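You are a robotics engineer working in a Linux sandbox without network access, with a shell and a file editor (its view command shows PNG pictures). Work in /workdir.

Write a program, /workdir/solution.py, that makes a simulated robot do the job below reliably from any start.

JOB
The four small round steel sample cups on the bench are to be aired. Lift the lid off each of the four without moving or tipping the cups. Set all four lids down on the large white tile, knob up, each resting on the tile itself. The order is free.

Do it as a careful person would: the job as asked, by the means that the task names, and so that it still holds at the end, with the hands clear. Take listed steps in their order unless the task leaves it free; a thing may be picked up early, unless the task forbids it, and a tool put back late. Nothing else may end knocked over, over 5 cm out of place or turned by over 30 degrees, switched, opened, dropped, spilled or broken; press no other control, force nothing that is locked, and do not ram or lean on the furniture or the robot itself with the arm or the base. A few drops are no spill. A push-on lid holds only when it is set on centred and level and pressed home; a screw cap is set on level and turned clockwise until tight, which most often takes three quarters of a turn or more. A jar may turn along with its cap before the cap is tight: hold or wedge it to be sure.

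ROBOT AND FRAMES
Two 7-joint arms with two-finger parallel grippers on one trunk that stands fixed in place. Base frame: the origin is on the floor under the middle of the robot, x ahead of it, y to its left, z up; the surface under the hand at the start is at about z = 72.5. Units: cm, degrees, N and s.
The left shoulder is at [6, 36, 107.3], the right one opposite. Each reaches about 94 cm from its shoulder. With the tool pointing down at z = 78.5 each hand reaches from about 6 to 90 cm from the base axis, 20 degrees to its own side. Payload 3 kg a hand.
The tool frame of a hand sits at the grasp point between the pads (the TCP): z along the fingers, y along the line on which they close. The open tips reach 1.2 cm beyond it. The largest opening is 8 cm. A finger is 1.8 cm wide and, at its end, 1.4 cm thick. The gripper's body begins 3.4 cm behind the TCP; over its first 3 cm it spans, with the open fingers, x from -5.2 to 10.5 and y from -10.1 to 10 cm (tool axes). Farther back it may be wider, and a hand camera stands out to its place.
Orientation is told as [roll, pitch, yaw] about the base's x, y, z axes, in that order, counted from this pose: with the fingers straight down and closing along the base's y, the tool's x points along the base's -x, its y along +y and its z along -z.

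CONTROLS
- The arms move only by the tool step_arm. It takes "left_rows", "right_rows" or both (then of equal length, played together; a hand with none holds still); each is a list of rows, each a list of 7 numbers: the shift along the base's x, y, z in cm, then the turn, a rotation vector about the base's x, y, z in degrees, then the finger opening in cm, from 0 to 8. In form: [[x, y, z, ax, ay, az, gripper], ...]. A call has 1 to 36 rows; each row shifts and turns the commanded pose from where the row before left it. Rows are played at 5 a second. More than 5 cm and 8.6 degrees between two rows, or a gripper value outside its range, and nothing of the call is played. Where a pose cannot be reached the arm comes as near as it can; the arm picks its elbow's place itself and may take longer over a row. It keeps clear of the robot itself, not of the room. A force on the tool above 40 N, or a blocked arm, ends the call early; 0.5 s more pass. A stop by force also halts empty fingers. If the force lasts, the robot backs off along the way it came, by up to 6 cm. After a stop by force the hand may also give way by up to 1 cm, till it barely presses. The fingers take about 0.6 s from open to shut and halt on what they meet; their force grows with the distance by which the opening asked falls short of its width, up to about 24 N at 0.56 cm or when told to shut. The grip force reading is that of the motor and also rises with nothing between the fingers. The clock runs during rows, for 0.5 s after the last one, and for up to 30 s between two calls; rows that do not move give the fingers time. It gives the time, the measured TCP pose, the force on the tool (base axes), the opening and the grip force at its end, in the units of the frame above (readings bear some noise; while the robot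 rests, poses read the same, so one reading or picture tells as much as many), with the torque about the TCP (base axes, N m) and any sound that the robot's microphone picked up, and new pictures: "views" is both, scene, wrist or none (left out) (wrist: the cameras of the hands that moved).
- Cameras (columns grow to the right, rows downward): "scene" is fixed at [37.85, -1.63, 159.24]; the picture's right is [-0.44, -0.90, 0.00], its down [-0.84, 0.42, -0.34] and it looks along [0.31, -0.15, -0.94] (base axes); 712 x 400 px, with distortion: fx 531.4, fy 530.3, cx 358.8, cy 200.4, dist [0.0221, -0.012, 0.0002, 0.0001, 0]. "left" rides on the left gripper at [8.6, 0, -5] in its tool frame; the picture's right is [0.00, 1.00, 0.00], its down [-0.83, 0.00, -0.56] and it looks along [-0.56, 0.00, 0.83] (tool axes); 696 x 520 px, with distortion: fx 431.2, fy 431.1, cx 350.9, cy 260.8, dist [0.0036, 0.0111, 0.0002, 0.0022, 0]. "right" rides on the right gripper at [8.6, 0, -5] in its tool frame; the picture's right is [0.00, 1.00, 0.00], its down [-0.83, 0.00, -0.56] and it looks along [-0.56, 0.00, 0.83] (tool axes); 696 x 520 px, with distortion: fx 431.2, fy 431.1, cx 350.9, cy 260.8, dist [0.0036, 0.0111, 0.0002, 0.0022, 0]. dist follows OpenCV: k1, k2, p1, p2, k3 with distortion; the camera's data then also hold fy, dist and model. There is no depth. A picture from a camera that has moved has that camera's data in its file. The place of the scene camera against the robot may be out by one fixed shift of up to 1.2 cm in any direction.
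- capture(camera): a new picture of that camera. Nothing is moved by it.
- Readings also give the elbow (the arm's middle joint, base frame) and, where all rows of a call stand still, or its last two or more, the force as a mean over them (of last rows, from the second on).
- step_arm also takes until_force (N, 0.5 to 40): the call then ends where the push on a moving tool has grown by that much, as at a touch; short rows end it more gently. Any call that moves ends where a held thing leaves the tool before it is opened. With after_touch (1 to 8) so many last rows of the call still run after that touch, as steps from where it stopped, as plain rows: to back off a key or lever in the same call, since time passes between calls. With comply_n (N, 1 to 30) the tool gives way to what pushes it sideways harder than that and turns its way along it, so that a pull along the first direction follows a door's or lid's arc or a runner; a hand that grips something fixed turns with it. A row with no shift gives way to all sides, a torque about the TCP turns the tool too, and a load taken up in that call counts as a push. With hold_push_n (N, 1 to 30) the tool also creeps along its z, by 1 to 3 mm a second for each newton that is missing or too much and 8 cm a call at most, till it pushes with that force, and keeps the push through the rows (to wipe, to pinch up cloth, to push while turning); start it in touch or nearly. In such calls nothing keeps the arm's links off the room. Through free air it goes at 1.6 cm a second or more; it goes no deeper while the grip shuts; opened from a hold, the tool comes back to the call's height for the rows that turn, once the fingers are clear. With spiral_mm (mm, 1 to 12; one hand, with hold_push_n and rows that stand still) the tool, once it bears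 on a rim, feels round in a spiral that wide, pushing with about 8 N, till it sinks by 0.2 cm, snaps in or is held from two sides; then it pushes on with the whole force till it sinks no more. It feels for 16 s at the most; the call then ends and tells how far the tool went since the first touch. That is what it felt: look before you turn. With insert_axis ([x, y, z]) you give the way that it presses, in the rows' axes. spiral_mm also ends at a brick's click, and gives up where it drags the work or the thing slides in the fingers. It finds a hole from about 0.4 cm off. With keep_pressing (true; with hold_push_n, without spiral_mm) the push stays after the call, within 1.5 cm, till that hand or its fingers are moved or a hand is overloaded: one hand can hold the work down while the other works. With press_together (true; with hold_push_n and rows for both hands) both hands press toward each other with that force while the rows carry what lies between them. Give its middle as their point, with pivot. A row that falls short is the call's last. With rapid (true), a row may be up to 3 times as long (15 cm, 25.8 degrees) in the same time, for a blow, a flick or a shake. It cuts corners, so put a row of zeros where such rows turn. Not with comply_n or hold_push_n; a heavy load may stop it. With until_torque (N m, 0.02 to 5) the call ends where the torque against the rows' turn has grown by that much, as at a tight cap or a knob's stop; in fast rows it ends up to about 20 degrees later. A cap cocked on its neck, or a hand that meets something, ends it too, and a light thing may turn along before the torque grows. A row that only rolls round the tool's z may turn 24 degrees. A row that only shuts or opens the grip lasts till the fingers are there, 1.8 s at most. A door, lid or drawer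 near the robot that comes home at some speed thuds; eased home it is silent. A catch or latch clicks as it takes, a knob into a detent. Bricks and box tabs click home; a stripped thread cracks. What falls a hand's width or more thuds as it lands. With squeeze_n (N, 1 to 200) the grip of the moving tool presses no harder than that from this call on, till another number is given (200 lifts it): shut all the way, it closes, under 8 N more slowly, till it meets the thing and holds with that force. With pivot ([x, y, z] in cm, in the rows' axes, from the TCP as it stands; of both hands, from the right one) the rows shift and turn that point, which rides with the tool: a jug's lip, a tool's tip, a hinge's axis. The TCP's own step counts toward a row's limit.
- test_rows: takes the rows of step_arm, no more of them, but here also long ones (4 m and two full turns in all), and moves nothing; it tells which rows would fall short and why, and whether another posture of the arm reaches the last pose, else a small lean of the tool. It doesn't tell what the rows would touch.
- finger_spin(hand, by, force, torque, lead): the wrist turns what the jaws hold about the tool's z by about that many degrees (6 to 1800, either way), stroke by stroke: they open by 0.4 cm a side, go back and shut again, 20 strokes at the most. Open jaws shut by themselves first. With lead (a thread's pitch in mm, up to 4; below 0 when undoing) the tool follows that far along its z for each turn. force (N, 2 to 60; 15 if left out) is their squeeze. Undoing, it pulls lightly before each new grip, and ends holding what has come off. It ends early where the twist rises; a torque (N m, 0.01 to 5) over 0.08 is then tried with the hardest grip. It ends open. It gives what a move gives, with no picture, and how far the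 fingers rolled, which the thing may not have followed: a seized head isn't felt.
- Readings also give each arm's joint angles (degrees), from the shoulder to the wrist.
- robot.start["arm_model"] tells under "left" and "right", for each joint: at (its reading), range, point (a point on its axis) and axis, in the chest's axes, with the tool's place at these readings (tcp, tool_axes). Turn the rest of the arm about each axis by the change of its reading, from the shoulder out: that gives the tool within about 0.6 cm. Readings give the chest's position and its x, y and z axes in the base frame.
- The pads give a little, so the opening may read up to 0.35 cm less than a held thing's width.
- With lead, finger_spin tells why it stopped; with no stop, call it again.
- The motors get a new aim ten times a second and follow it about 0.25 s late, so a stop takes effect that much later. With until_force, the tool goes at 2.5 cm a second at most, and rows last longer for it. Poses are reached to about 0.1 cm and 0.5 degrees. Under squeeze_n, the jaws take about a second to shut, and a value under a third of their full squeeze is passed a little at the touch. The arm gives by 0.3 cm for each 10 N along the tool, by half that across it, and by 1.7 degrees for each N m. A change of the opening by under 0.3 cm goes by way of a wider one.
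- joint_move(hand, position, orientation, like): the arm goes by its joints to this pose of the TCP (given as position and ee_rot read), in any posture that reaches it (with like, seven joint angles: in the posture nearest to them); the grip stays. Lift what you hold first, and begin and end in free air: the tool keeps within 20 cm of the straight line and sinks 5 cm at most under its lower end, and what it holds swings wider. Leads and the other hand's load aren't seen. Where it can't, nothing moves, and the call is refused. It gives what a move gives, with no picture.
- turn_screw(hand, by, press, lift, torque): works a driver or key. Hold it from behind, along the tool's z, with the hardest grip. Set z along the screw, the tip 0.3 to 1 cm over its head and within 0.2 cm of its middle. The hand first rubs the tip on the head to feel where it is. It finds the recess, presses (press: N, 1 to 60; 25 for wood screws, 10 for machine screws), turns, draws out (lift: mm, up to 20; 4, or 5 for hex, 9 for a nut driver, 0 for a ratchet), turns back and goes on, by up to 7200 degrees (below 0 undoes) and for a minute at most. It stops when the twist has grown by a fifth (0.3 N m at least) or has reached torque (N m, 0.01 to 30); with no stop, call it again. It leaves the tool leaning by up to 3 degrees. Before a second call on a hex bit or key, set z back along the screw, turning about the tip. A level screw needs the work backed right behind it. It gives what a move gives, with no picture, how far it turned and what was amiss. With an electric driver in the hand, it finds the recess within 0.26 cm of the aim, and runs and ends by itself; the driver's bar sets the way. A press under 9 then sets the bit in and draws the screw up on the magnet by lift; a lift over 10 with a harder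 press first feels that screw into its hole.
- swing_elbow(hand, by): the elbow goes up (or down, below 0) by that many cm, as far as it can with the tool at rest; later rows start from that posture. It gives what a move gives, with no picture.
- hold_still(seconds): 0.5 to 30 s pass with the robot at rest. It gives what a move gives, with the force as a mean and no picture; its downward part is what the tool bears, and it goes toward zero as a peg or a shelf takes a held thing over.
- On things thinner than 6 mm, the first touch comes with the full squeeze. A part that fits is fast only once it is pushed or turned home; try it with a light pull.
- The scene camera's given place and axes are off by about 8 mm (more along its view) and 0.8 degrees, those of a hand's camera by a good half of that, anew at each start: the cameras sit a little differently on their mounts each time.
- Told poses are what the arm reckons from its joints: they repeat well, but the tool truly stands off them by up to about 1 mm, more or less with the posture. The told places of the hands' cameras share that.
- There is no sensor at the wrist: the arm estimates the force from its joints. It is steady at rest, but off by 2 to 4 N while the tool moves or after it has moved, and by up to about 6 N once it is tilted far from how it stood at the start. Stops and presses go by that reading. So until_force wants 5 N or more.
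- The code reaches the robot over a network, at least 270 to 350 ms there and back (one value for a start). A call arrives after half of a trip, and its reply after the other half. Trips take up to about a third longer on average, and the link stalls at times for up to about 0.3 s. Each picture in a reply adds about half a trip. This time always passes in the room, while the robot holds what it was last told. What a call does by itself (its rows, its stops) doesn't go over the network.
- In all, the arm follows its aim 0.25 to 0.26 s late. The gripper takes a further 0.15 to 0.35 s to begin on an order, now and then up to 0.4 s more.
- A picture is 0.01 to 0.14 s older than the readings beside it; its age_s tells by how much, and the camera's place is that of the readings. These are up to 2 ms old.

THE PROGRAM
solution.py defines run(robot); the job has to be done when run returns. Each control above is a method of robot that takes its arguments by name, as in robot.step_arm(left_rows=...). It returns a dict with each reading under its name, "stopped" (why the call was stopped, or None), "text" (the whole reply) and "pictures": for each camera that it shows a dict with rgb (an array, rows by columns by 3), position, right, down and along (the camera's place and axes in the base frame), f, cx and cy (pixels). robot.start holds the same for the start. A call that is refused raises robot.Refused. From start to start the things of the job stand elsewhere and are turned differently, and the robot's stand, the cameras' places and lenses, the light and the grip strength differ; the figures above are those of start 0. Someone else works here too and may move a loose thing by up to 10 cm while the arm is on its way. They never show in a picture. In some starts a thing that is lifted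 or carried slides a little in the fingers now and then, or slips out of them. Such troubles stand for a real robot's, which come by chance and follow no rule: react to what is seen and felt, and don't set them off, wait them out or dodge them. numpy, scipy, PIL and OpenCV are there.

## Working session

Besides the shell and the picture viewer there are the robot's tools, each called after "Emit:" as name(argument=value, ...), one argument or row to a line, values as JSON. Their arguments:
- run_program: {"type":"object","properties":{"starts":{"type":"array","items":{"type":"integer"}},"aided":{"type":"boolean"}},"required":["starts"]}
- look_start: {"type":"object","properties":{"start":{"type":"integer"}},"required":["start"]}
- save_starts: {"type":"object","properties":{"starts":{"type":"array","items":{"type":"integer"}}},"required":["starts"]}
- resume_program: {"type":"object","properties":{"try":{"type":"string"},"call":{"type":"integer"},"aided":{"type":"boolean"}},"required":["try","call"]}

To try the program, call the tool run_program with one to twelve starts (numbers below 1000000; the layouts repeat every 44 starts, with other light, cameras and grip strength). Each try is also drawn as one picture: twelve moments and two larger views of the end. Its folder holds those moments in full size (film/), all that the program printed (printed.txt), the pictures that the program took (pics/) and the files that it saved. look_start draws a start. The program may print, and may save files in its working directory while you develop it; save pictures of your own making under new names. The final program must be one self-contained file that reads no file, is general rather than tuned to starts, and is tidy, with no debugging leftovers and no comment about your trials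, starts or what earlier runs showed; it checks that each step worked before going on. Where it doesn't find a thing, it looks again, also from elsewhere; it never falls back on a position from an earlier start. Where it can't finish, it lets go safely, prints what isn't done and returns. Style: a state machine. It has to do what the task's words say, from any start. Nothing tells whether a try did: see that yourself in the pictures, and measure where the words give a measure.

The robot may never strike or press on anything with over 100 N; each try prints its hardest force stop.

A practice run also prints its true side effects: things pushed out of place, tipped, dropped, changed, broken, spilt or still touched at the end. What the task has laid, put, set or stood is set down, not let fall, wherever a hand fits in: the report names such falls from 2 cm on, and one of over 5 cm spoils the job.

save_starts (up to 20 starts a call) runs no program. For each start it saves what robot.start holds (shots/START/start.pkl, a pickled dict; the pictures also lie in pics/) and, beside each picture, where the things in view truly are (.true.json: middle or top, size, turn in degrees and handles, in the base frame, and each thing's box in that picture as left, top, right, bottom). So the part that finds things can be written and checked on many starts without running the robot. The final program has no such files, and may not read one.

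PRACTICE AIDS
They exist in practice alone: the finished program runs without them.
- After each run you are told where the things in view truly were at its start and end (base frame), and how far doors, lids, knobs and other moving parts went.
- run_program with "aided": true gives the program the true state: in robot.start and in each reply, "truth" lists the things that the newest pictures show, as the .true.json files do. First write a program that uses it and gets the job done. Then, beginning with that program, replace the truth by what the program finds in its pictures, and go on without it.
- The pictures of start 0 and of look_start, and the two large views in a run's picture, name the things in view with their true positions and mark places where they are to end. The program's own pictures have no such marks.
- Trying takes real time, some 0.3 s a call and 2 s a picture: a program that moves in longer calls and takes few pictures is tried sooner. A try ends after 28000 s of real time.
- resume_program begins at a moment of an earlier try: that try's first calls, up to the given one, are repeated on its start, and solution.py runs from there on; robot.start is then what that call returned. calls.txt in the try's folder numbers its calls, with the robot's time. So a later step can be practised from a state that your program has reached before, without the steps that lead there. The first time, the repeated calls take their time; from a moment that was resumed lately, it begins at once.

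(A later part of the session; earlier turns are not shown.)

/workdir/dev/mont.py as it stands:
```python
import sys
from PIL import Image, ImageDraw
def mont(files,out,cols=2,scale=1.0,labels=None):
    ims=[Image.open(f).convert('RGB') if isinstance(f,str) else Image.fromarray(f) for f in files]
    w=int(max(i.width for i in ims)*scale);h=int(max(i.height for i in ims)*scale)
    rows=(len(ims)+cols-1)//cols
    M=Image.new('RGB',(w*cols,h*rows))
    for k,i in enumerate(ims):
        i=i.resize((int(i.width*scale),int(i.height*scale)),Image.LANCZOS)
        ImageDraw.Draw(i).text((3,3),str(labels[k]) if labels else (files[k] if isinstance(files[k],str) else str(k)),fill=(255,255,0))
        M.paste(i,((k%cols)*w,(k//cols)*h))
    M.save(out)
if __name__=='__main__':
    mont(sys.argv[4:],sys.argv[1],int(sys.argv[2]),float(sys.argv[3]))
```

View /workdir/dev/m1.png

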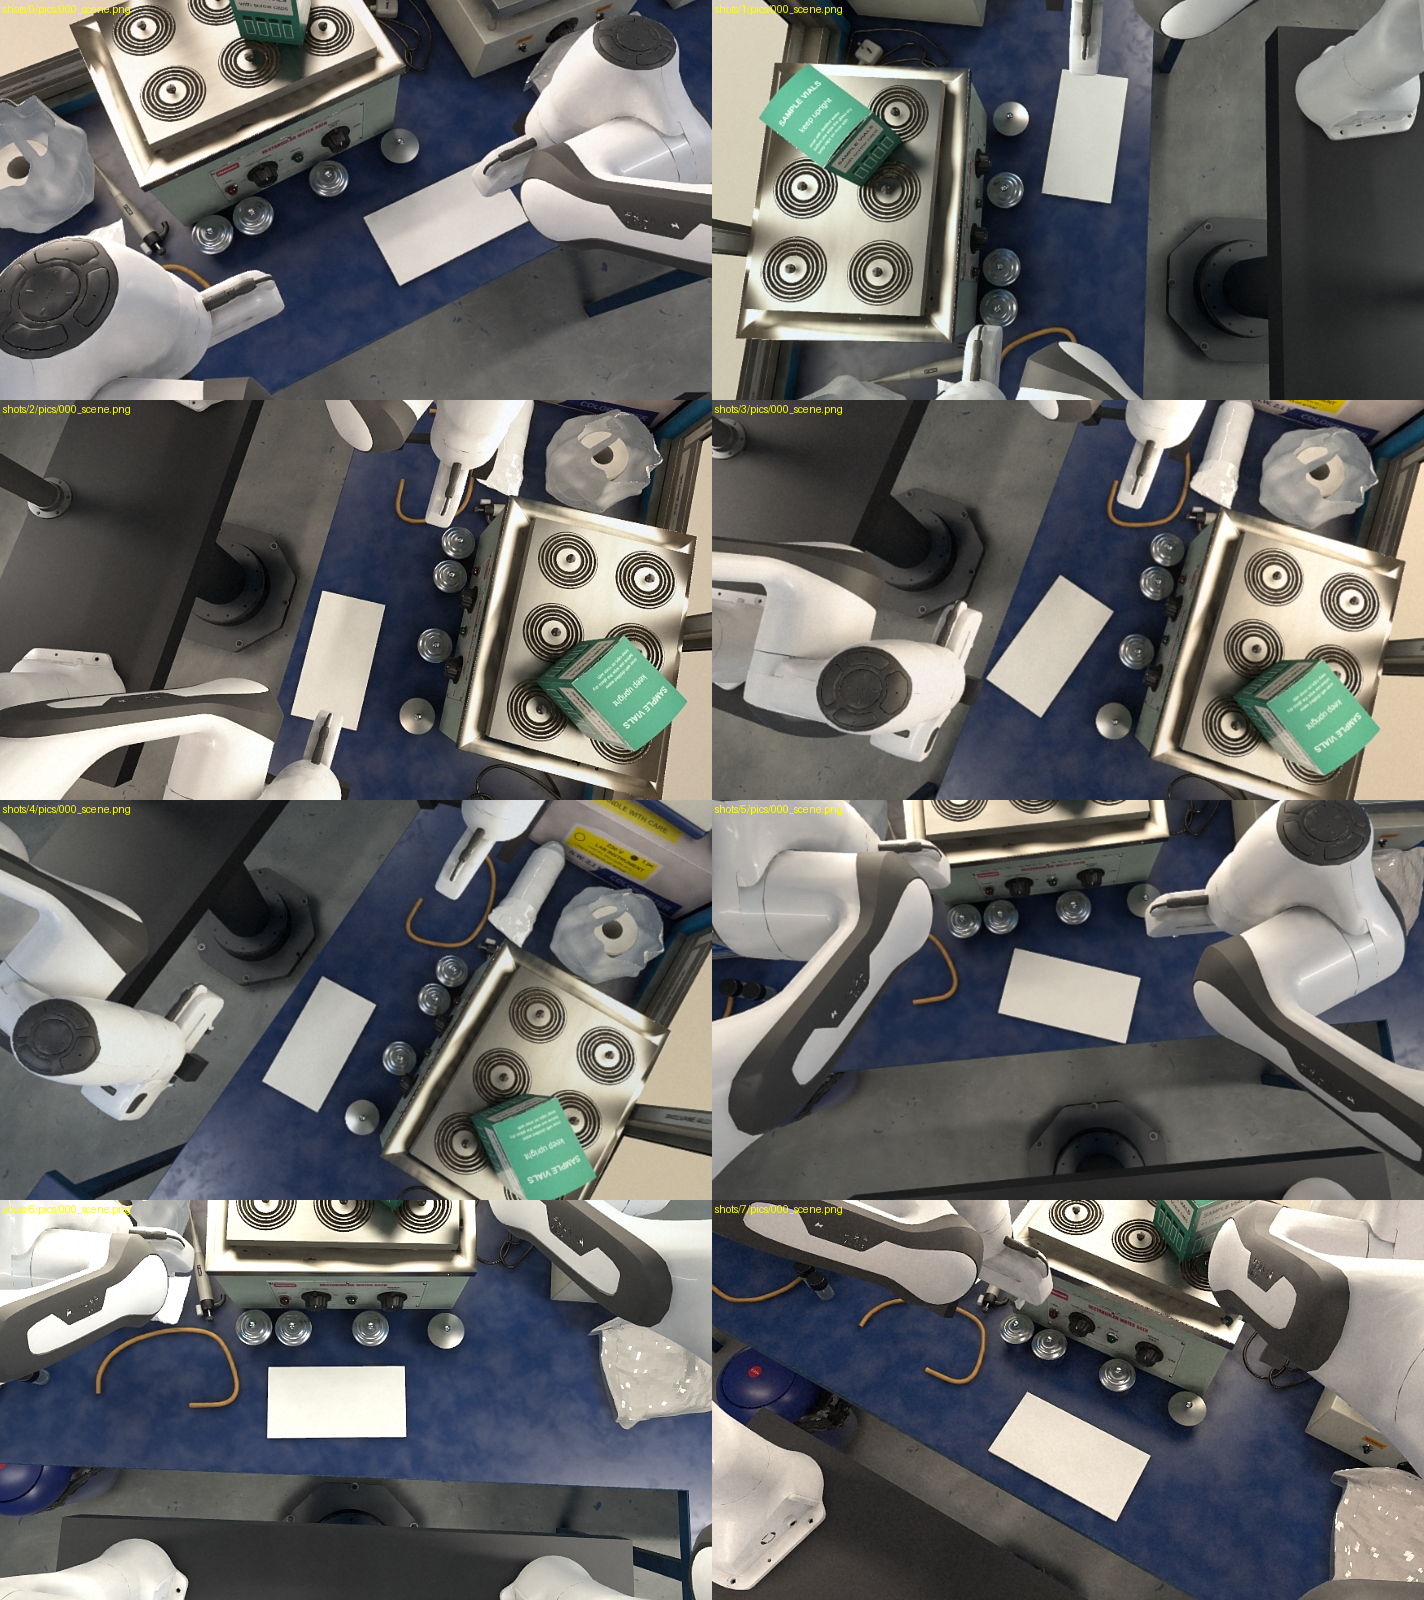

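View /workdir/dev/m2.png

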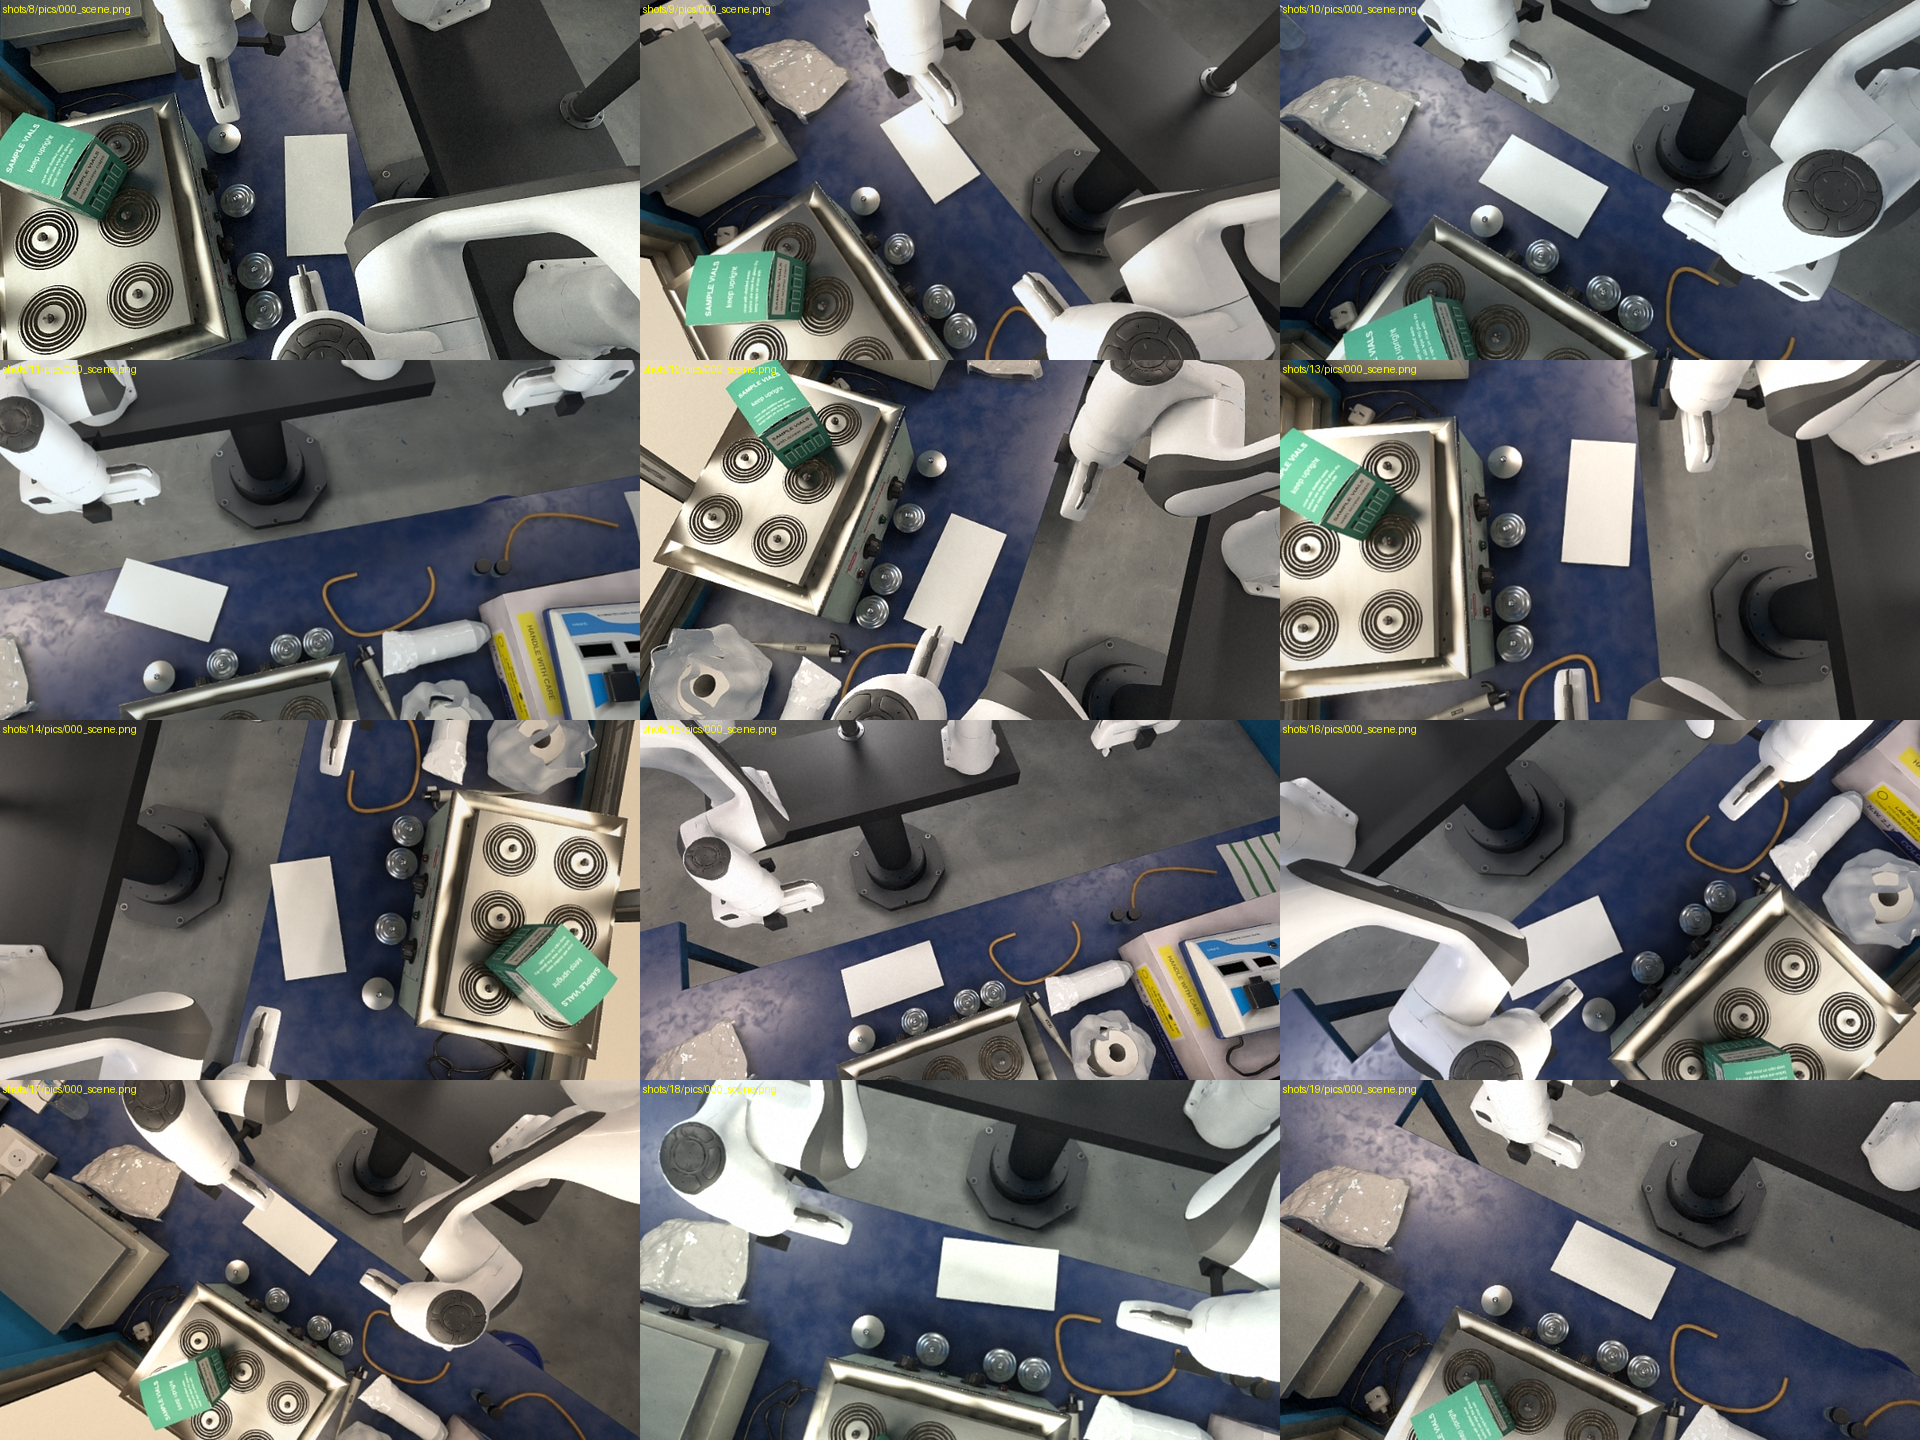

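```bash
cd /workdir; cat > dev/summ.py <<'E'
import json,pickle,sys,glob
def truth(s):
    out=[]
    for c in('scene','left','right'):
        for t in json.load(open(f'/workdir/shots/{s}/pics/000_{c}.true.json'))['things']:
            if not any(o['name']==t['name'] and o['centre']==t['centre'] for o in out): out.append(t)
    return out
if __name__=='__main__':
  for s in map(int,sys.argv[1:]):
    d=pickle.load(open(f'shots/{s}/start.pkl','rb'))
    print('==',s,d['left_position'],d['right_position'],d['left_ee_rot'],d['chest position'],d['pictures']['scene']['position'])
    T=truth(s)
    for t in sorted(T,key=lambda t:t['name']):
        if 'lid' in t['name'] or 'tile' in t['name'] or 'bath' in t['name']:print('  ',t['name'],t['centre'],t.get('size'),t.get('yaw'),t.get('foot_top_z'),t.get('axis',''))
    print('   others',[(t['name'],t['centre']) for t in T if not any(k in t['name'] for k in('lid','tile','bath','sample cup','ring','hole cap'))])
E
python dev/summ.py {0..19}
```

```text
== 0 [51.07, 10.83, 100.71] [54.52, -36.74, 91.09] [0.0, 0.0, 0.0] [0.0, -0.01, 107.3] [ 37.85  -1.63 159.24]
   bath mains switch [74.9, -16.4, 81.3] None None None [1.0, 0.03, 0.0]
   bath temperature dial [74.5, -3.5, 81.3] None None None [1.0, 0.03, 0.0]
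   domed cup lid [70.8, 7.8, 77.6] [6.4, 6.4, 2.5] -90.0 [76.3, 78.8] 
   domed cup lid [70.9, 0.8, 77.6] [6.4, 6.4, 2.5] -67.0 [76.3, 78.8] 
   domed cup lid [71.4, -12.9, 77.6] [6.4, 6.4, 2.5] -21.0 [76.3, 78.8] 
   flat cup lid [71.5, -26.3, 77.6] [6.4, 6.4, 2.5] 25.0 [76.3, 78.8] 
   large white tile [57.4, -28.1, 72.8] [25.0, 13.0, 0.6] -90.0 [72.5, 73.1] 
   others [('amber rubber tube', [64.8, 22.1, 72.9]), ('pipette plunger', [72.8, 16.5, 73.8])]
== 1 [64.28, 19.34, 91.35] [53.82, -32.63, 100.92] [0.0, 0.0, 0.0] [-0.0, 0.01, 107.3] [ 53.03   3.88 163.35]
   bath temperature dial [69.5, -3.5, 81.3] None None None [1.0, 0.03, 0.0]
   domed cup lid [65.8, 7.8, 77.6] [6.4, 6.4, 2.5] -90.0 [76.3, 78.8] 
   domed cup lid [65.9, 0.8, 77.6] [6.4, 6.4, 2.5] -67.0 [76.3, 78.8] 
   domed cup lid [66.4, -12.9, 77.6] [6.4, 6.4, 2.5] -21.0 [76.3, 78.8] 
   flat cup lid [66.5, -26.3, 77.6] [6.4, 6.4, 2.5] 25.0 [76.3, 78.8] 
   large white tile [52.5, -25.3, 72.8] [25.0, 13.0, 0.6] -95.0 [72.5, 73.1] 
   others [('pipette plunger', [67.8, 16.5, 73.8]), ('amber rubber tube', [59.8, 22.1, 72.9]), ('pipette', [79.6, 18.8, 73.3]), ('bagged buffer salt bottle', [70.3, 32.2, 75.8]), ('white carrier bag', [86.8, 28.8, 81.4])]
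== 2 [59.09, 16.55, 95.17] [52.11, -33.15, 90.96] [0.0, 0.1, 0.0] [0.01, 0.0, 107.3] [ 55.19 -17.19 161.1 ]
   bath temperature dial [69.5, 1.5, 81.3] None None None [1.0, 0.03, 0.0]
   domed cup lid [65.8, 12.8, 77.6] [6.4, 6.4, 2.5] -90.0 [76.3, 78.8] 
   domed cup lid [65.9, 5.8, 77.6] [6.4, 6.4, 2.5] -67.0 [76.3, 78.8] 
   domed cup lid [66.4, -7.9, 77.6] [6.4, 6.4, 2.5] -21.0 [76.3, 78.8] 
   flat cup lid [66.5, -21.3, 77.6] [6.4, 6.4, 2.5] 25.0 [76.3, 78.8] 
   large white tile [49.5, -15.2, 72.8] [25.0, 13.0, 0.6] -87.0 [72.5, 73.1] 
   others [('pipette plunger', [67.8, 21.5, 73.8]), ('amber rubber tube', [59.8, 27.1, 72.9]), ('pipette', [79.6, 23.8, 73.3])]
== 3 [65.63, 14.11, 96.74] [50.07, -26.91, 95.34] [0.0, 0.0, 0.0] [0.01, -0.0, 107.31] [ 66.51 -19.65 162.03]
   bath temperature dial [79.5, -3.5, 81.3] None None None [1.0, 0.03, 0.0]
   domed cup lid [75.8, 7.8, 77.6] [6.4, 6.4, 2.5] -90.0 [76.3, 78.8] 
   domed cup lid [75.9, 0.8, 77.6] [6.4, 6.4, 2.5] -67.0 [76.3, 78.8] 
   domed cup lid [76.4, -12.9, 77.6] [6.4, 6.4, 2.5] -21.0 [76.3, 78.8] 
   flat cup lid [76.5, -26.3, 77.6] [6.4, 6.4, 2.5] 25.0 [76.3, 78.8] 
   large white tile [60.6, -17.0, 72.8] [25.0, 13.0, 0.6] 75.0 [72.5, 73.1] 
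   others [('amber rubber tube', [69.8, 22.1, 72.9]), ('pipette plunger', [77.8, 16.5, 73.8]), ('pipette', [89.6, 18.8, 73.3]), ('bagged buffer salt bottle', [80.3, 32.2, 75.8])]
== 4 [63.21, 12.24, 101.46] [42.78, -36.67, 95.52] [0.0, -0.1, 0.0] [0.0, -0.01, 107.31] [ 66.61 -23.83 161.75]
   bath temperature dial [74.5, -8.5, 81.3] None None None [1.0, 0.03, 0.0]
   domed cup lid [70.8, 2.8, 77.6] [6.4, 6.4, 2.5] -90.0 [76.3, 78.8] 
   domed cup lid [70.9, -4.2, 77.6] [6.4, 6.4, 2.5] -67.0 [76.3, 78.8] 
   domed cup lid [71.4, -17.9, 77.6] [6.4, 6.4, 2.5] -21.0 [76.3, 78.8] 
   flat cup lid [71.5, -31.3, 77.6] [6.4, 6.4, 2.5] 25.0 [76.3, 78.8] 
   large white tile [56.1, -23.9, 72.8] [25.0, 13.0, 0.6] 95.0 [72.5, 73.1] 
   others [('amber rubber tube', [64.8, 17.1, 72.9]), ('pipette plunger', [72.8, 11.5, 73.8]), ('bagged buffer salt bottle', [75.3, 27.2, 75.8]), ('pipette', [84.6, 13.8, 73.3])]
== 5 [63.29, 28.12, 100.7] [54.71, -16.1, 99.38] [0.0, 0.1, -0.1] [0.0, -0.0, 107.3] [ 38.67   4.29 162.39]
   bath mains switch [69.9, -1.4, 81.3] None None None [1.0, 0.03, 0.0]
   bath temperature dial [69.5, 11.5, 81.3] None None None [1.0, 0.03, 0.0]
   domed cup lid [65.8, 22.8, 77.6] [6.4, 6.4, 2.5] -90.0 [76.3, 78.8] 
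   domed cup lid [65.9, 15.8, 77.6] [6.4, 6.4, 2.5] -67.0 [76.3, 78.8] 
   domed cup lid [66.4, 2.1, 77.6] [6.4, 6.4, 2.5] -21.0 [76.3, 78.8] 
   flat cup lid [66.5, -11.3, 77.6] [6.4, 6.4, 2.5] 25.0 [76.3, 78.8] 
   large white tile [50.4, 4.4, 72.8] [25.0, 13.0, 0.6] 71.0 [72.5, 73.1] 
   others [('pipette plunger', [67.8, 31.5, 73.8])]
== 6 [55.16, 32.91, 91.62] [64.9, -24.61, 99.6] [0.0, 0.0, 0.0] [0.01, 0.01, 107.28] [ 24.72  -1.51 169.37]
   domed cup lid [50.8, 17.8, 77.6] [6.4, 6.4, 2.5] -90.0 [76.3, 78.8] 
   domed cup lid [50.9, 10.8, 77.6] [6.4, 6.4, 2.5] -67.0 [76.3, 78.8] 
   domed cup lid [51.4, -2.9, 77.6] [6.4, 6.4, 2.5] -21.0 [76.3, 78.8] 
   flat cup lid [51.5, -16.3, 77.6] [6.4, 6.4, 2.5] 25.0 [76.3, 78.8] 
   large white tile [38.5, 2.7, 72.8] [25.0, 13.0, 0.6] -87.0 [72.5, 73.1] 
   others [('bagged buffer salt bottle', [55.3, 42.2, 75.8]), ('pipette plunger', [52.8, 26.5, 73.8]), ('pipette', [64.6, 28.8, 73.3]), ('white carrier bag', [71.8, 38.8, 81.4]), ('green vial box', [70.7, -4.9, 100.8]), ('amber rubber tube', [44.8, 32.1, 72.9])]
== 7 [45.44, 16.9, 96.0] [56.28, -22.35, 100.28] [0.0, 0.0, 0.0] [0.0, -0.02, 107.3] [  9.64 -16.75 158.79]
   bath temperature dial [54.5, 6.5, 81.3] None None None [1.0, 0.03, 0.0]
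   domed cup lid [50.8, 17.8, 77.6] [6.4, 6.4, 2.5] -90.0 [76.3, 78.8] 
   domed cup lid [50.9, 10.8, 77.6] [6.4, 6.4, 2.5] -67.0 [76.3, 78.8] 
   domed cup lid [51.4, -2.9, 77.6] [6.4, 6.4, 2.5] -21.0 [76.3, 78.8] 
   flat cup lid [51.5, -16.3, 77.6] [6.4, 6.4, 2.5] 25.0 [76.3, 78.8] 
   large white tile [35.6, -2.0, 72.8] [25.0, 13.0, 0.6] 90.0 [72.5, 73.1] 
   vial box lid [70.7, -4.9, 106.8] None None None [-0.83, 0.55, 0.0]
   others [('green vial box', [70.7, -4.9, 100.8])]
== 8 [47.72, 32.2, 97.1] [52.89, -12.68, 94.17] [0.0, 0.0, 0.0] [-0.01, 0.0, 107.29] [ 47.74  30.16 160.61]
   bath mains switch [59.9, -1.4, 81.3] None None None [1.0, 0.03, 0.0]
   domed cup lid [55.8, 22.8, 77.6] [6.4, 6.4, 2.5] -90.0 [76.3, 78.8] 
   domed cup lid [55.9, 15.8, 77.6] [6.4, 6.4, 2.5] -67.0 [76.3, 78.8] 
   domed cup lid [56.4, 2.1, 77.6] [6.4, 6.4, 2.5] -21.0 [76.3, 78.8] 
   flat cup lid [56.5, -11.3, 77.6] [6.4, 6.4, 2.5] 25.0 [76.3, 78.8] 
   large white tile [41.0, 3.1, 72.8] [25.0, 13.0, 0.6] -102.0 [72.5, 73.1] 
   others [('black vial cap', [72.8, -0.4, 100.3]), ('amber rubber tube', [49.8, 37.1, 72.9]), ('pipette plunger', [57.8, 31.5, 73.8])]
== 9 [59.39, 17.33, 98.74] [51.94, -28.07, 100.03] [0.0, 0.0, 0.0] [-0.01, 0.0, 107.29] [ 69.24   7.37 159.88]
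   bath mains switch [74.9, -16.4, 81.3] None None None [1.0, 0.03, 0.0]
   bath temperature dial [74.5, -3.5, 81.3] None None None [1.0, 0.03, 0.0]
   domed cup lid [70.8, 7.8, 77.6] [6.4, 6.4, 2.5] -90.0 [76.3, 78.8] 
   domed cup lid [70.9, 0.8, 77.6] [6.4, 6.4, 2.5] -67.0 [76.3, 78.8] 
   domed cup lid [71.4, -12.9, 77.6] [6.4, 6.4, 2.5] -21.0 [76.3, 78.8] 
   flat cup lid [71.5, -26.3, 77.6] [6.4, 6.4, 2.5] 25.0 [76.3, 78.8] 
   large white tile [52.2, -29.7, 72.8] [25.0, 13.0, 0.6] 88.0 [72.5, 73.1] 
   others [('amber rubber tube', [64.8, 22.1, 72.9]), ('pipette plunger', [72.8, 16.5, 73.8]), ('bagged buffer salt bottle', [75.3, 32.2, 75.8])]
== 10 [58.58, 12.85, 99.5] [52.99, -29.37, 100.56] [0.0, 0.0, 0.0] [-0.01, 0.0, 107.29] [ 75.17   1.77 156.4 ]
   bath mains switch [74.9, -16.4, 81.3] None None None [1.0, 0.03, 0.0]
   bath temperature dial [74.5, -3.5, 81.3] None None None [1.0, 0.03, 0.0]
   domed cup lid [70.8, 7.8, 77.6] [6.4, 6.4, 2.5] -90.0 [76.3, 78.8] 
   domed cup lid [70.9, 0.8, 77.6] [6.4, 6.4, 2.5] -67.0 [76.3, 78.8] 
   domed cup lid [71.4, -12.9, 77.6] [6.4, 6.4, 2.5] -21.0 [76.3, 78.8] 
   flat cup lid [71.5, -26.3, 77.6] [6.4, 6.4, 2.5] 25.0 [76.3, 78.8] 
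   large white tile [58.3, -22.3, 72.8] [25.0, 13.0, 0.6] 92.0 [72.5, 73.1] 
   others [('amber rubber tube', [64.8, 22.1, 72.9]), ('pipette plunger', [72.8, 16.5, 73.8])]
== 11 [40.63, 59.68, 98.31] [46.43, -24.2, 100.17] [0.0, 0.1, -0.1] [0.01, 0.01, 107.31] [ 83.91   7.55 179.91]
   bath mains switch [79.9, -16.4, 81.3] None None None [1.0, 0.03, 0.0]
   bath temperature dial [79.5, -3.5, 81.3] None None None [1.0, 0.03, 0.0]
   domed cup lid [75.8, 7.8, 77.6] [6.4, 6.4, 2.5] -90.0 [76.3, 78.8] 
   domed cup lid [75.9, 0.8, 77.6] [6.4, 6.4, 2.5] -67.0 [76.3, 78.8] 
   domed cup lid [76.4, -12.9, 77.6] [6.4, 6.4, 2.5] -21.0 [76.3, 78.8] 
   flat cup lid [76.5, -26.3, 77.6] [6.4, 6.4, 2.5] 25.0 [76.3, 78.8] 
   large white tile [59.6, -24.4, 72.8] [25.0, 13.0, 0.6] 63.0 [72.5, 73.1] 
   others [('amber rubber tube', [59.1, 65.7, 72.9]), ('black vial cap', [67.1, 50.9, 77.0]), ('black vial cap', [66.0, 46.7, 77.0]), ('glass sample vial', [67.1, 50.9, 75.0]), ('glass sample vial', [66.0, 46.7, 75.0])]
== 12 [59.06, 13.53, 99.46] [47.17, -29.5, 94.82] [0.0, 0.0, -0.1] [0.01, -0.01, 107.31] [ 54.44   6.64 161.91]
   bath mains switch [79.9, -21.4, 81.3] None None None [1.0, 0.03, 0.0]
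   bath temperature dial [79.5, -8.5, 81.3] None None None [1.0, 0.03, 0.0]
   domed cup lid [75.8, 2.8, 77.6] [6.4, 6.4, 2.5] -90.0 [76.3, 78.8] 
   domed cup lid [75.9, -4.2, 77.6] [6.4, 6.4, 2.5] -67.0 [76.3, 78.8] 
   domed cup lid [76.4, -17.9, 77.6] [6.4, 6.4, 2.5] -21.0 [76.3, 78.8] 
   flat cup lid [76.5, -31.3, 77.6] [6.4, 6.4, 2.5] 25.0 [76.3, 78.8] 
   large white tile [63.1, -10.4, 72.8] [25.0, 13.0, 0.6] 87.0 [72.5, 73.1] 
   others [('amber rubber tube', [69.8, 17.1, 72.9]), ('pipette plunger', [77.8, 11.5, 73.8]), ('bagged buffer salt bottle', [80.3, 27.2, 75.8])]
== 13 [64.61, 16.49, 94.11] [44.19, -30.22, 92.12] [0.0, 0.0, 0.0] [-0.0, -0.0, 107.3] [ 60.29   2.84 164.97]
   bath temperature dial [79.5, -8.5, 81.3] None None None [1.0, 0.03, 0.0]
   domed cup lid [75.8, 2.8, 77.6] [6.4, 6.4, 2.5] -90.0 [76.3, 78.8] 
   domed cup lid [75.9, -4.2, 77.6] [6.4, 6.4, 2.5] -67.0 [76.3, 78.8] 
   domed cup lid [76.4, -17.9, 77.6] [6.4, 6.4, 2.5] -21.0 [76.3, 78.8] 
   flat cup lid [76.5, -31.3, 77.6] [6.4, 6.4, 2.5] 25.0 [76.3, 78.8] 
   large white tile [58.9, -23.3, 72.8] [25.0, 13.0, 0.6] 82.0 [72.5, 73.1] 
   others [('amber rubber tube', [69.8, 17.1, 72.9]), ('pipette plunger', [77.8, 11.5, 73.8]), ('bagged buffer salt bottle', [80.3, 27.2, 75.8]), ('pipette', [89.6, 13.8, 73.3]), ('white carrier bag', [96.8, 23.7, 81.4])]
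== 14 [58.51, 24.19, 91.02] [57.65, -33.48, 97.92] [0.0, -0.1, -0.1] [0.01, -0.0, 107.28] [ 63.11 -10.73 162.56]
   bath temperature dial [79.5, 1.5, 81.3] None None None [1.0, 0.03, 0.0]
   domed cup lid [75.8, 12.8, 77.6] [6.4, 6.4, 2.5] -90.0 [76.3, 78.8] 
   domed cup lid [75.9, 5.8, 77.6] [6.4, 6.4, 2.5] -67.0 [76.3, 78.8] 
   domed cup lid [76.4, -7.9, 77.6] [6.4, 6.4, 2.5] -21.0 [76.3, 78.8] 
   flat cup lid [76.5, -21.3, 77.6] [6.4, 6.4, 2.5] 25.0 [76.3, 78.8] 
   large white tile [59.2, -9.2, 72.8] [25.0, 13.0, 0.6] -70.0 [72.5, 73.1] 
   others [('amber rubber tube', [69.8, 27.1, 72.9]), ('pipette plunger', [77.8, 21.5, 73.8]), ('bagged buffer salt bottle', [80.3, 37.2, 75.8]), ('pipette', [89.6, 23.8, 73.3])]
== 15 [36.51, 64.8, 101.29] [51.37, -23.27, 93.17] [-0.1, 0.1, -0.1] [-0.01, 0.0, 107.28] [ 88.89   7.79 177.67]
   bath mains switch [84.9, -6.4, 81.3] None None None [1.0, 0.03, 0.0]
   domed cup lid [80.8, 17.8, 77.6] [6.4, 6.4, 2.5] -90.0 [76.3, 78.8] 
   domed cup lid [80.9, 10.8, 77.6] [6.4, 6.4, 2.5] -67.0 [76.3, 78.8] 
   domed cup lid [81.4, -2.9, 77.6] [6.4, 6.4, 2.5] -21.0 [76.3, 78.8] 
   flat cup lid [81.5, -16.3, 77.6] [6.4, 6.4, 2.5] 25.0 [76.3, 78.8] 
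   large white tile [68.5, -6.3, 72.8] [25.0, 13.0, 0.6] -88.0 [72.5, 73.1] 
   others [('amber rubber tube', [64.1, 75.7, 72.9]), ('black vial cap', [71.0, 56.7, 77.0]), ('black vial cap', [72.1, 60.9, 77.0]), ('glass sample vial', [71.0, 56.7, 75.0]), ('glass sample vial', [72.1, 60.9, 75.0]), ('napkin pack', [76.9, -57.7, 77.6])]
== 16 [60.14, 30.59, 95.8] [64.16, -24.0, 92.27] [-0.1, 0.0, 0.0] [-0.01, 0.02, 107.29] [ 63.46  -7.78 164.35]
   bath mains switch [74.9, -6.4, 81.3] None None None [1.0, 0.03, 0.0]
   domed cup lid [70.8, 17.8, 77.6] [6.4, 6.4, 2.5] -90.0 [76.3, 78.8] 
   domed cup lid [70.9, 10.8, 77.6] [6.4, 6.4, 2.5] -67.0 [76.3, 78.8] 
   domed cup lid [71.4, -2.9, 77.6] [6.4, 6.4, 2.5] -21.0 [76.3, 78.8] 
   flat cup lid [71.5, -16.3, 77.6] [6.4, 6.4, 2.5] 25.0 [76.3, 78.8] 
   large white tile [55.6, -14.0, 72.8] [25.0, 13.0, 0.6] -109.0 [72.5, 73.1] 
   others [('amber rubber tube', [64.8, 32.1, 72.9]), ('pipette plunger', [72.8, 26.5, 73.8]), ('bagged buffer salt bottle', [75.3, 42.2, 75.8]), ('pipette', [84.6, 28.8, 73.3])]
== 17 [59.26, 25.67, 94.86] [59.06, -16.35, 101.51] [0.0, 0.0, 0.0] [-0.0, -0.01, 107.3] [ 64.92   9.1  161.19]
   bath mains switch [79.9, -1.4, 81.3] None None None [1.0, 0.03, 0.0]
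   bath temperature dial [79.5, 11.5, 81.3] None None None [1.0, 0.03, 0.0]
   domed cup lid [75.8, 22.8, 77.6] [6.4, 6.4, 2.5] -90.0 [76.3, 78.8] 
   domed cup lid [75.9, 15.8, 77.6] [6.4, 6.4, 2.5] -67.0 [76.3, 78.8] 
   domed cup lid [76.4, 2.1, 77.6] [6.4, 6.4, 2.5] -21.0 [76.3, 78.8] 
   flat cup lid [76.5, -11.3, 77.6] [6.4, 6.4, 2.5] 25.0 [76.3, 78.8] 
   large white tile [58.8, -6.8, 72.8] [25.0, 13.0, 0.6] 87.0 [72.5, 73.1] 
   others [('amber rubber tube', [69.8, 37.1, 72.9]), ('pipette plunger', [77.8, 31.5, 73.8])]
== 18 [58.4, 21.66, 101.08] [56.58, -38.67, 95.14] [0.0, 0.0, 0.0] [-0.01, 0.0, 107.32] [ 64.67  -7.44 163.18]
   bath mains switch [74.9, -16.4, 81.3] None None None [1.0, 0.03, 0.0]
   domed cup lid [70.8, 7.8, 77.6] [6.4, 6.4, 2.5] -90.0 [76.3, 78.8] 
   domed cup lid [70.9, 0.8, 77.6] [6.4, 6.4, 2.5] -67.0 [76.3, 78.8] 
   domed cup lid [71.4, -12.9, 77.6] [6.4, 6.4, 2.5] -21.0 [76.3, 78.8] 
   flat cup lid [71.5, -26.3, 77.6] [6.4, 6.4, 2.5] 25.0 [76.3, 78.8] 
   large white tile [52.7, -3.9, 72.8] [25.0, 13.0, 0.6] -81.0 [72.5, 73.1] 
   others [('amber rubber tube', [64.8, 22.1, 72.9]), ('pipette plunger', [72.8, 16.5, 73.8]), ('bagged buffer salt bottle', [75.3, 32.2, 75.8]), ('black vial cap', [61.0, 46.7, 77.0])]
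== 19 [41.2, 58.93, 95.65] [48.71, -34.55, 94.37] [0.0, -0.1, 0.0] [-0.0, -0.01, 107.34] [ 80.37  -4.6  179.85]
   bath mains switch [79.9, -21.4, 81.3] None None None [1.0, 0.03, 0.0]
   bath temperature dial [79.5, -8.5, 81.3] None None None [1.0, 0.03, 0.0]
   domed cup lid [75.8, 2.8, 77.6] [6.4, 6.4, 2.5] -90.0 [76.3, 78.8] 
   domed cup lid [75.9, -4.2, 77.6] [6.4, 6.4, 2.5] -67.0 [76.3, 78.8] 
   domed cup lid [76.4, -17.9, 77.6] [6.4, 6.4, 2.5] -21.0 [76.3, 78.8] 
   flat cup lid [76.5, -31.3, 77.6] [6.4, 6.4, 2.5] 25.0 [76.3, 78.8] 
   large white tile [58.5, -12.5, 72.8] [25.0, 13.0, 0.6] 90.0 [72.5, 73.1] 
   others [('amber rubber tube', [59.1, 60.7, 72.9]), ('black vial cap', [67.1, 45.9, 77.0]), ('black vial cap', [66.0, 41.7, 77.0]), ('glass sample vial', [67.1, 45.9, 75.0]), ('glass sample vial', [66.0, 41.7, 75.0])]
```

Emit:
save_starts(
  starts=[20,21,22,23,24,25,26,27,28,29,30,31],
)

```text
shots/20: start.pkl, pics/000_scene.true.json, pics/000_right.true.json, pics/000_left.true.json
shots/21: start.pkl, pics/000_scene.true.json, pics/000_right.true.json, pics/000_left.true.json
shots/22: start.pkl, pics/000_scene.true.json, pics/000_right.true.json, pics/000_left.true.json
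shots/23: start.pkl, pics/000_scene.true.json, pics/000_right.true.json, pics/000_left.true.json
shots/24: start.pkl, pics/000_scene.true.json, pics/000_right.true.json, pics/000_left.true.json
shots/25: start.pkl, pics/000_scene.true.json, pics/000_right.true.json, pics/000_left.true.json
shots/26: start.pkl, pics/000_scene.true.json, pics/000_right.true.json, pics/000_left.true.json
shots/27: start.pkl, pics/000_scene.true.json, pics/000_right.true.json, pics/000_left.true.json
shots/28: start.pkl, pics/000_scene.true.json, pics/000_right.true.json, pics/000_left.true.json
shots/29: start.pkl, pics/000_scene.true.json, pics/000_right.true.json, pics/000_left.true.json
shots/30: start.pkl, pics/000_scene.true.json, pics/000_right.true.json, pics/000_left.true.json
shots/31: start.pkl, pics/000_scene.true.json, pics/000_right.true.json, pics/000_left.true.json
```

Emit:
save_starts(
  starts=[32,33,34,35,36,37,38,39,40,41,42,43],
)

```text
shots/32: start.pkl, pics/000_scene.true.json, pics/000_right.true.json, pics/000_left.true.json
shots/33: start.pkl, pics/000_scene.true.json, pics/000_right.true.json, pics/000_left.true.json
shots/34: start.pkl, pics/000_scene.true.json, pics/000_right.true.json, pics/000_left.true.json
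shots/35: start.pkl, pics/000_scene.true.json, pics/000_right.true.json, pics/000_left.true.json
shots/36: start.pkl, pics/000_scene.true.json, pics/000_right.true.json, pics/000_left.true.json
shots/37: start.pkl, pics/000_scene.true.json, pics/000_right.true.json, pics/000_left.true.json
shots/38: start.pkl, pics/000_scene.true.json, pics/000_right.true.json, pics/000_left.true.json
shots/39: start.pkl, pics/000_scene.true.json, pics/000_right.true.json, pics/000_left.true.json
shots/40: start.pkl, pics/000_scene.true.json, pics/000_right.true.json, pics/000_left.true.json
shots/41: start.pkl, pics/000_scene.true.json, pics/000_right.true.json, pics/000_left.true.json
shots/42: start.pkl, pics/000_scene.true.json, pics/000_right.true.json, pics/000_left.true.json
shots/43: start.pkl, pics/000_scene.true.json, pics/000_right.true.json, pics/000_left.true.json
```

```bash
cd /workdir; python - <<'E'
import sys,pickle; sys.path.insert(0,'dev')
from summ import truth
for s in range(44):
    d=pickle.load(open(f'shots/{s}/start.pkl','rb'));T=truth(s)
    L=sorted([t['centre'][:2] for t in T if 'cup lid' in t['name']],key=lambda c:c[1])
    t=[t for t in T if 'tile' in t['name']]
    P=d['pictures']
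    print(s,L[0],L[-1],len(L),[(a['centre'],a['yaw']) for a in t],'L',d['left_position'],'R',d['right_position'],P['left']['f'],P['right']['f'],P['scene']['f'],P['left']['rgb'].shape[:2])
E
python dev/mont.py dev/m1.png 3 0.9 shots/{1,2,3,6,8,16}/pics/000_left.png shots/{6,7,8}/pics/000_right.png; python -c "
import cv2,scipy,numpy;print(cv2.__version__,scipy.__version__,numpy.__version__)"
```

```text
0 [71.5, -26.3] [70.8, 7.8] 4 [([57.4, -28.1, 72.8], -90.0)] L [51.07, 10.83, 100.71] R [54.52, -36.74, 91.09] 431.2 431.2 531.4 (520, 696)
1 [66.5, -26.3] [65.8, 7.8] 4 [([52.5, -25.3, 72.8], -95.0)] L [64.28, 19.34, 91.35] R [53.82, -32.63, 100.92] 431.2 431.2 495.9 (520, 696)
2 [66.5, -21.3] [65.8, 12.8] 4 [([49.5, -15.2, 72.8], -87.0)] L [59.09, 16.55, 95.17] R [52.11, -33.15, 90.96] 431.2 431.2 441.9 (520, 696)
3 [76.5, -26.3] [75.8, 7.8] 4 [([60.6, -17.0, 72.8], 75.0)] L [65.63, 14.11, 96.74] R [50.07, -26.91, 95.34] 431.2 431.2 444.6 (520, 696)
4 [71.5, -31.3] [70.8, 2.8] 4 [([56.1, -23.9, 72.8], 95.0)] L [63.21, 12.24, 101.46] R [42.78, -36.67, 95.52] 431.2 431.2 426.0 (520, 696)
5 [66.5, -11.3] [65.8, 22.8] 4 [([50.4, 4.4, 72.8], 71.0)] L [63.29, 28.12, 100.7] R [54.71, -16.1, 99.38] 431.2 431.2 468.0 (520, 696)
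6 [51.5, -16.3] [50.8, 17.8] 4 [([38.5, 2.7, 72.8], -87.0)] L [55.16, 32.91, 91.62] R [64.9, -24.61, 99.6] 431.2 431.2 530.8 (520, 696)
7 [51.5, -16.3] [50.8, 17.8] 4 [([35.6, -2.0, 72.8], 90.0)] L [45.44, 16.9, 96.0] R [56.28, -22.35, 100.28] 431.2 431.2 519.8 (520, 696)
8 [56.5, -11.3] [55.8, 22.8] 4 [([41.0, 3.1, 72.8], -102.0)] L [47.72, 32.2, 97.1] R [52.89, -12.68, 94.17] 431.2 431.2 505.8 (520, 696)
9 [71.5, -26.3] [70.8, 7.8] 4 [([52.2, -29.7, 72.8], 88.0)] L [59.39, 17.33, 98.74] R [51.94, -28.07, 100.03] 431.2 431.2 429.3 (520, 696)
10 [71.5, -26.3] [70.8, 7.8] 4 [([58.3, -22.3, 72.8], 92.0)] L [58.58, 12.85, 99.5] R [52.99, -29.37, 100.56] 431.2 431.2 457.5 (520, 696)
11 [76.5, -26.3] [75.8, 7.8] 4 [([59.6, -24.4, 72.8], 63.0)] L [40.63, 59.68, 98.31] R [46.43, -24.2, 100.17] 431.2 431.2 531.4 (520, 696)
12 [76.5, -31.3] [75.8, 2.8] 4 [([63.1, -10.4, 72.8], 87.0)] L [59.06, 13.53, 99.46] R [47.17, -29.5, 94.82] 431.2 431.2 473.6 (520, 696)
13 [76.5, -31.3] [75.8, 2.8] 4 [([58.9, -23.3, 72.8], 82.0)] L [64.61, 16.49, 94.11] R [44.19, -30.22, 92.12] 431.2 431.2 529.4 (520, 696)
14 [76.5, -21.3] [75.8, 12.8] 4 [([59.2, -9.2, 72.8], -70.0)] L [58.51, 24.19, 91.02] R [57.65, -33.48, 97.92] 431.2 431.2 469.6 (520, 696)
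15 [81.5, -16.3] [80.8, 17.8] 4 [([68.5, -6.3, 72.8], -88.0)] L [36.51, 64.8, 101.29] R [51.37, -23.27, 93.17] 431.2 431.2 419.8 (520, 696)
16 [71.5, -16.3] [70.8, 17.8] 4 [([55.6, -14.0, 72.8], -109.0)] L [60.14, 30.59, 95.8] R [64.16, -24.0, 92.27] 431.2 431.2 483.5 (520, 696)
17 [76.5, -11.3] [75.8, 22.8] 4 [([58.8, -6.8, 72.8], 87.0)] L [59.26, 25.67, 94.86] R [59.06, -16.35, 101.51] 431.2 431.2 342.8 (520, 696)
18 [71.5, -26.3] [70.8, 7.8] 4 [([52.7, -3.9, 72.8], -81.0)] L [58.4, 21.66, 101.08] R [56.58, -38.67, 95.14] 431.2 431.2 478.2 (520, 696)
19 [76.5, -31.3] [75.8, 2.8] 4 [([58.5, -12.5, 72.8], 90.0)] L [41.2, 58.93, 95.65] R [48.71, -34.55, 94.37] 431.2 431.2 531.4 (520, 696)
20 [71.5, -31.3] [70.8, 2.8] 4 [([56.2, -16.4, 72.8], 82.0)] L [59.83, 11.47, 93.18] R [48.89, -34.13, 101.08] 431.2 431.2 507.7 (520, 696)
21 [71.5, -16.3] [70.8, 17.8] 4 [([51.1, -18.3, 72.8], -80.0)] L [50.7, 25.47, 93.77] R [65.12, -22.82, 100.56] 431.2 431.2 478.6 (520, 696)
22 [56.5, -21.3] [55.8, 12.8] 4 [([37.2, -14.6, 72.8], 105.0)] L [66.73, 19.86, 96.6] R [51.95, -31.78, 92.73] 431.2 431.2 420.4 (520, 696)
23 [71.5, -21.3] [70.8, 12.8] 4 [([54.9, -2.2, 72.8], -106.0)] L [50.18, 17.84, 101.59] R [64.94, -24.76, 95.07] 431.2 431.2 531.4 (520, 696)
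24 [71.5, -16.3] [70.8, 17.8] 4 [([55.2, 3.2, 72.8], 78.0)] L [47.96, 22.02, 100.34] R [54.02, -19.62, 93.55] 431.2 431.2 436.4 (520, 696)
25 [76.5, -26.3] [75.8, 7.8] 4 [([59.4, -25.3, 72.8], -94.0)] L [67.04, 16.0, 93.53] R [54.16, -37.89, 91.85] 431.2 431.2 531.4 (520, 696)
26 [71.5, -21.3] [70.8, 12.8] 4 [([53.5, -5.2, 72.8], -100.0)] L [52.21, 18.52, 99.75] R [62.22, -26.24, 100.66] 431.2 431.2 364.9 (520, 696)
27 [71.5, -26.3] [70.8, 7.8] 4 [([54.1, -11.9, 72.8], -102.0)] L [60.23, 15.46, 99.22] R [51.91, -31.2, 101.62] 431.2 431.2 498.2 (520, 696)
28 [51.5, -16.3] [50.8, 17.8] 4 [([35.4, 4.7, 72.8], -101.0)] L [61.37, 28.41, 96.85] R [49.73, -22.93, 90.92] 431.2 431.2 484.3 (520, 696)
29 [71.5, -21.3] [70.8, 12.8] 4 [([51.8, -10.5, 72.8], -99.0)] L [64.22, 26.41, 97.41] R [58.09, -26.28, 98.96] 431.2 431.2 455.1 (520, 696)
30 [76.5, -21.3] [75.8, 12.8] 4 [([60.6, -5.4, 72.8], 93.0)] L [60.03, 17.39, 93.28] R [65.65, -24.0, 96.87] 431.2 431.2 531.4 (520, 696)
31 [66.5, -21.3] [65.8, 12.8] 4 [([48.9, -9.0, 72.8], 98.0)] L [57.12, 17.42, 99.75] R [45.31, -24.26, 94.28] 431.2 431.2 431.6 (520, 696)
32 [71.5, -26.3] [70.8, 7.8] 4 [([56.0, -24.6, 72.8], -106.0)] L [50.53, 16.52, 96.31] R [55.72, -29.3, 90.75] 431.2 431.2 471.0 (520, 696)
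33 [76.5, -11.3] [75.8, 22.8] 4 [([60.6, -15.5, 72.8], 75.0)] L [44.15, 74.37, 91.37] R [61.76, -23.12, 96.76] 431.2 431.2 531.4 (520, 696)
34 [76.2, 32.0] [51.6, 55.6] 4 [([58.7, 23.2, 72.8], 133.0)] L [43.17, 51.48, 94.61] R [48.41, 2.56, 90.89] 431.2 431.2 429.4 (520, 696)
35 [76.5, -21.3] [75.8, 12.8] 4 [([58.5, -12.8, 72.8], -115.0)] L [58.87, 15.25, 98.99] R [59.66, -26.34, 92.16] 431.2 431.2 531.4 (520, 696)
36 [66.5, -21.3] [65.8, 12.8] 4 [([46.6, -19.4, 72.8], 89.0)] L [64.14, 16.25, 96.65] R [58.72, -30.34, 100.55] 431.2 431.2 432.9 (520, 696)
37 [66.5, -11.3] [65.8, 22.8] 4 [([50.5, -12.0, 72.8], -76.0)] L [50.42, 26.73, 98.16] R [52.53, -16.86, 94.89] 431.2 431.2 531.4 (520, 696)
38 [71.5, -26.3] [70.8, 7.8] 4 [([51.7, -9.6, 72.8], 76.0)] L [67.86, 15.57, 95.92] R [60.35, -35.38, 93.86] 431.2 431.2 381.6 (520, 696)
39 [56.5, -11.3] [55.8, 22.8] 4 [([36.7, -4.0, 72.8], -94.0)] L [46.01, 25.79, 91.55] R [49.82, -20.41, 100.05] 431.2 431.2 396.9 (520, 696)
40 [81.5, -16.3] [80.8, 17.8] 4 [([60.6, -26.4, 72.8], -88.0)] L [47.19, 71.14, 91.87] R [51.19, -24.92, 100.93] 431.2 431.2 492.7 (520, 696)
41 [76.5, -26.3] [75.8, 7.8] 4 [([60.2, -22.8, 72.8], -109.0)] L [66.25, 19.53, 96.86] R [58.35, -37.7, 97.45] 431.2 431.2 517.9 (520, 696)
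42 [71.5, -16.3] [70.8, 17.8] 4 [([53.2, -16.5, 72.8], 118.0)] L [64.07, 21.29, 94.87] R [55.46, -20.4, 91.67] 431.2 431.2 412.8 (520, 696)
43 [66.5, -21.3] [65.8, 12.8] 4 [([51.4, -17.1, 72.8], 76.0)] L [60.73, 15.62, 100.44] R [53.29, -28.6, 98.41] 431.2 431.2 410.3 (520, 696)
4.12.0 1.16.1 2.3.5
```

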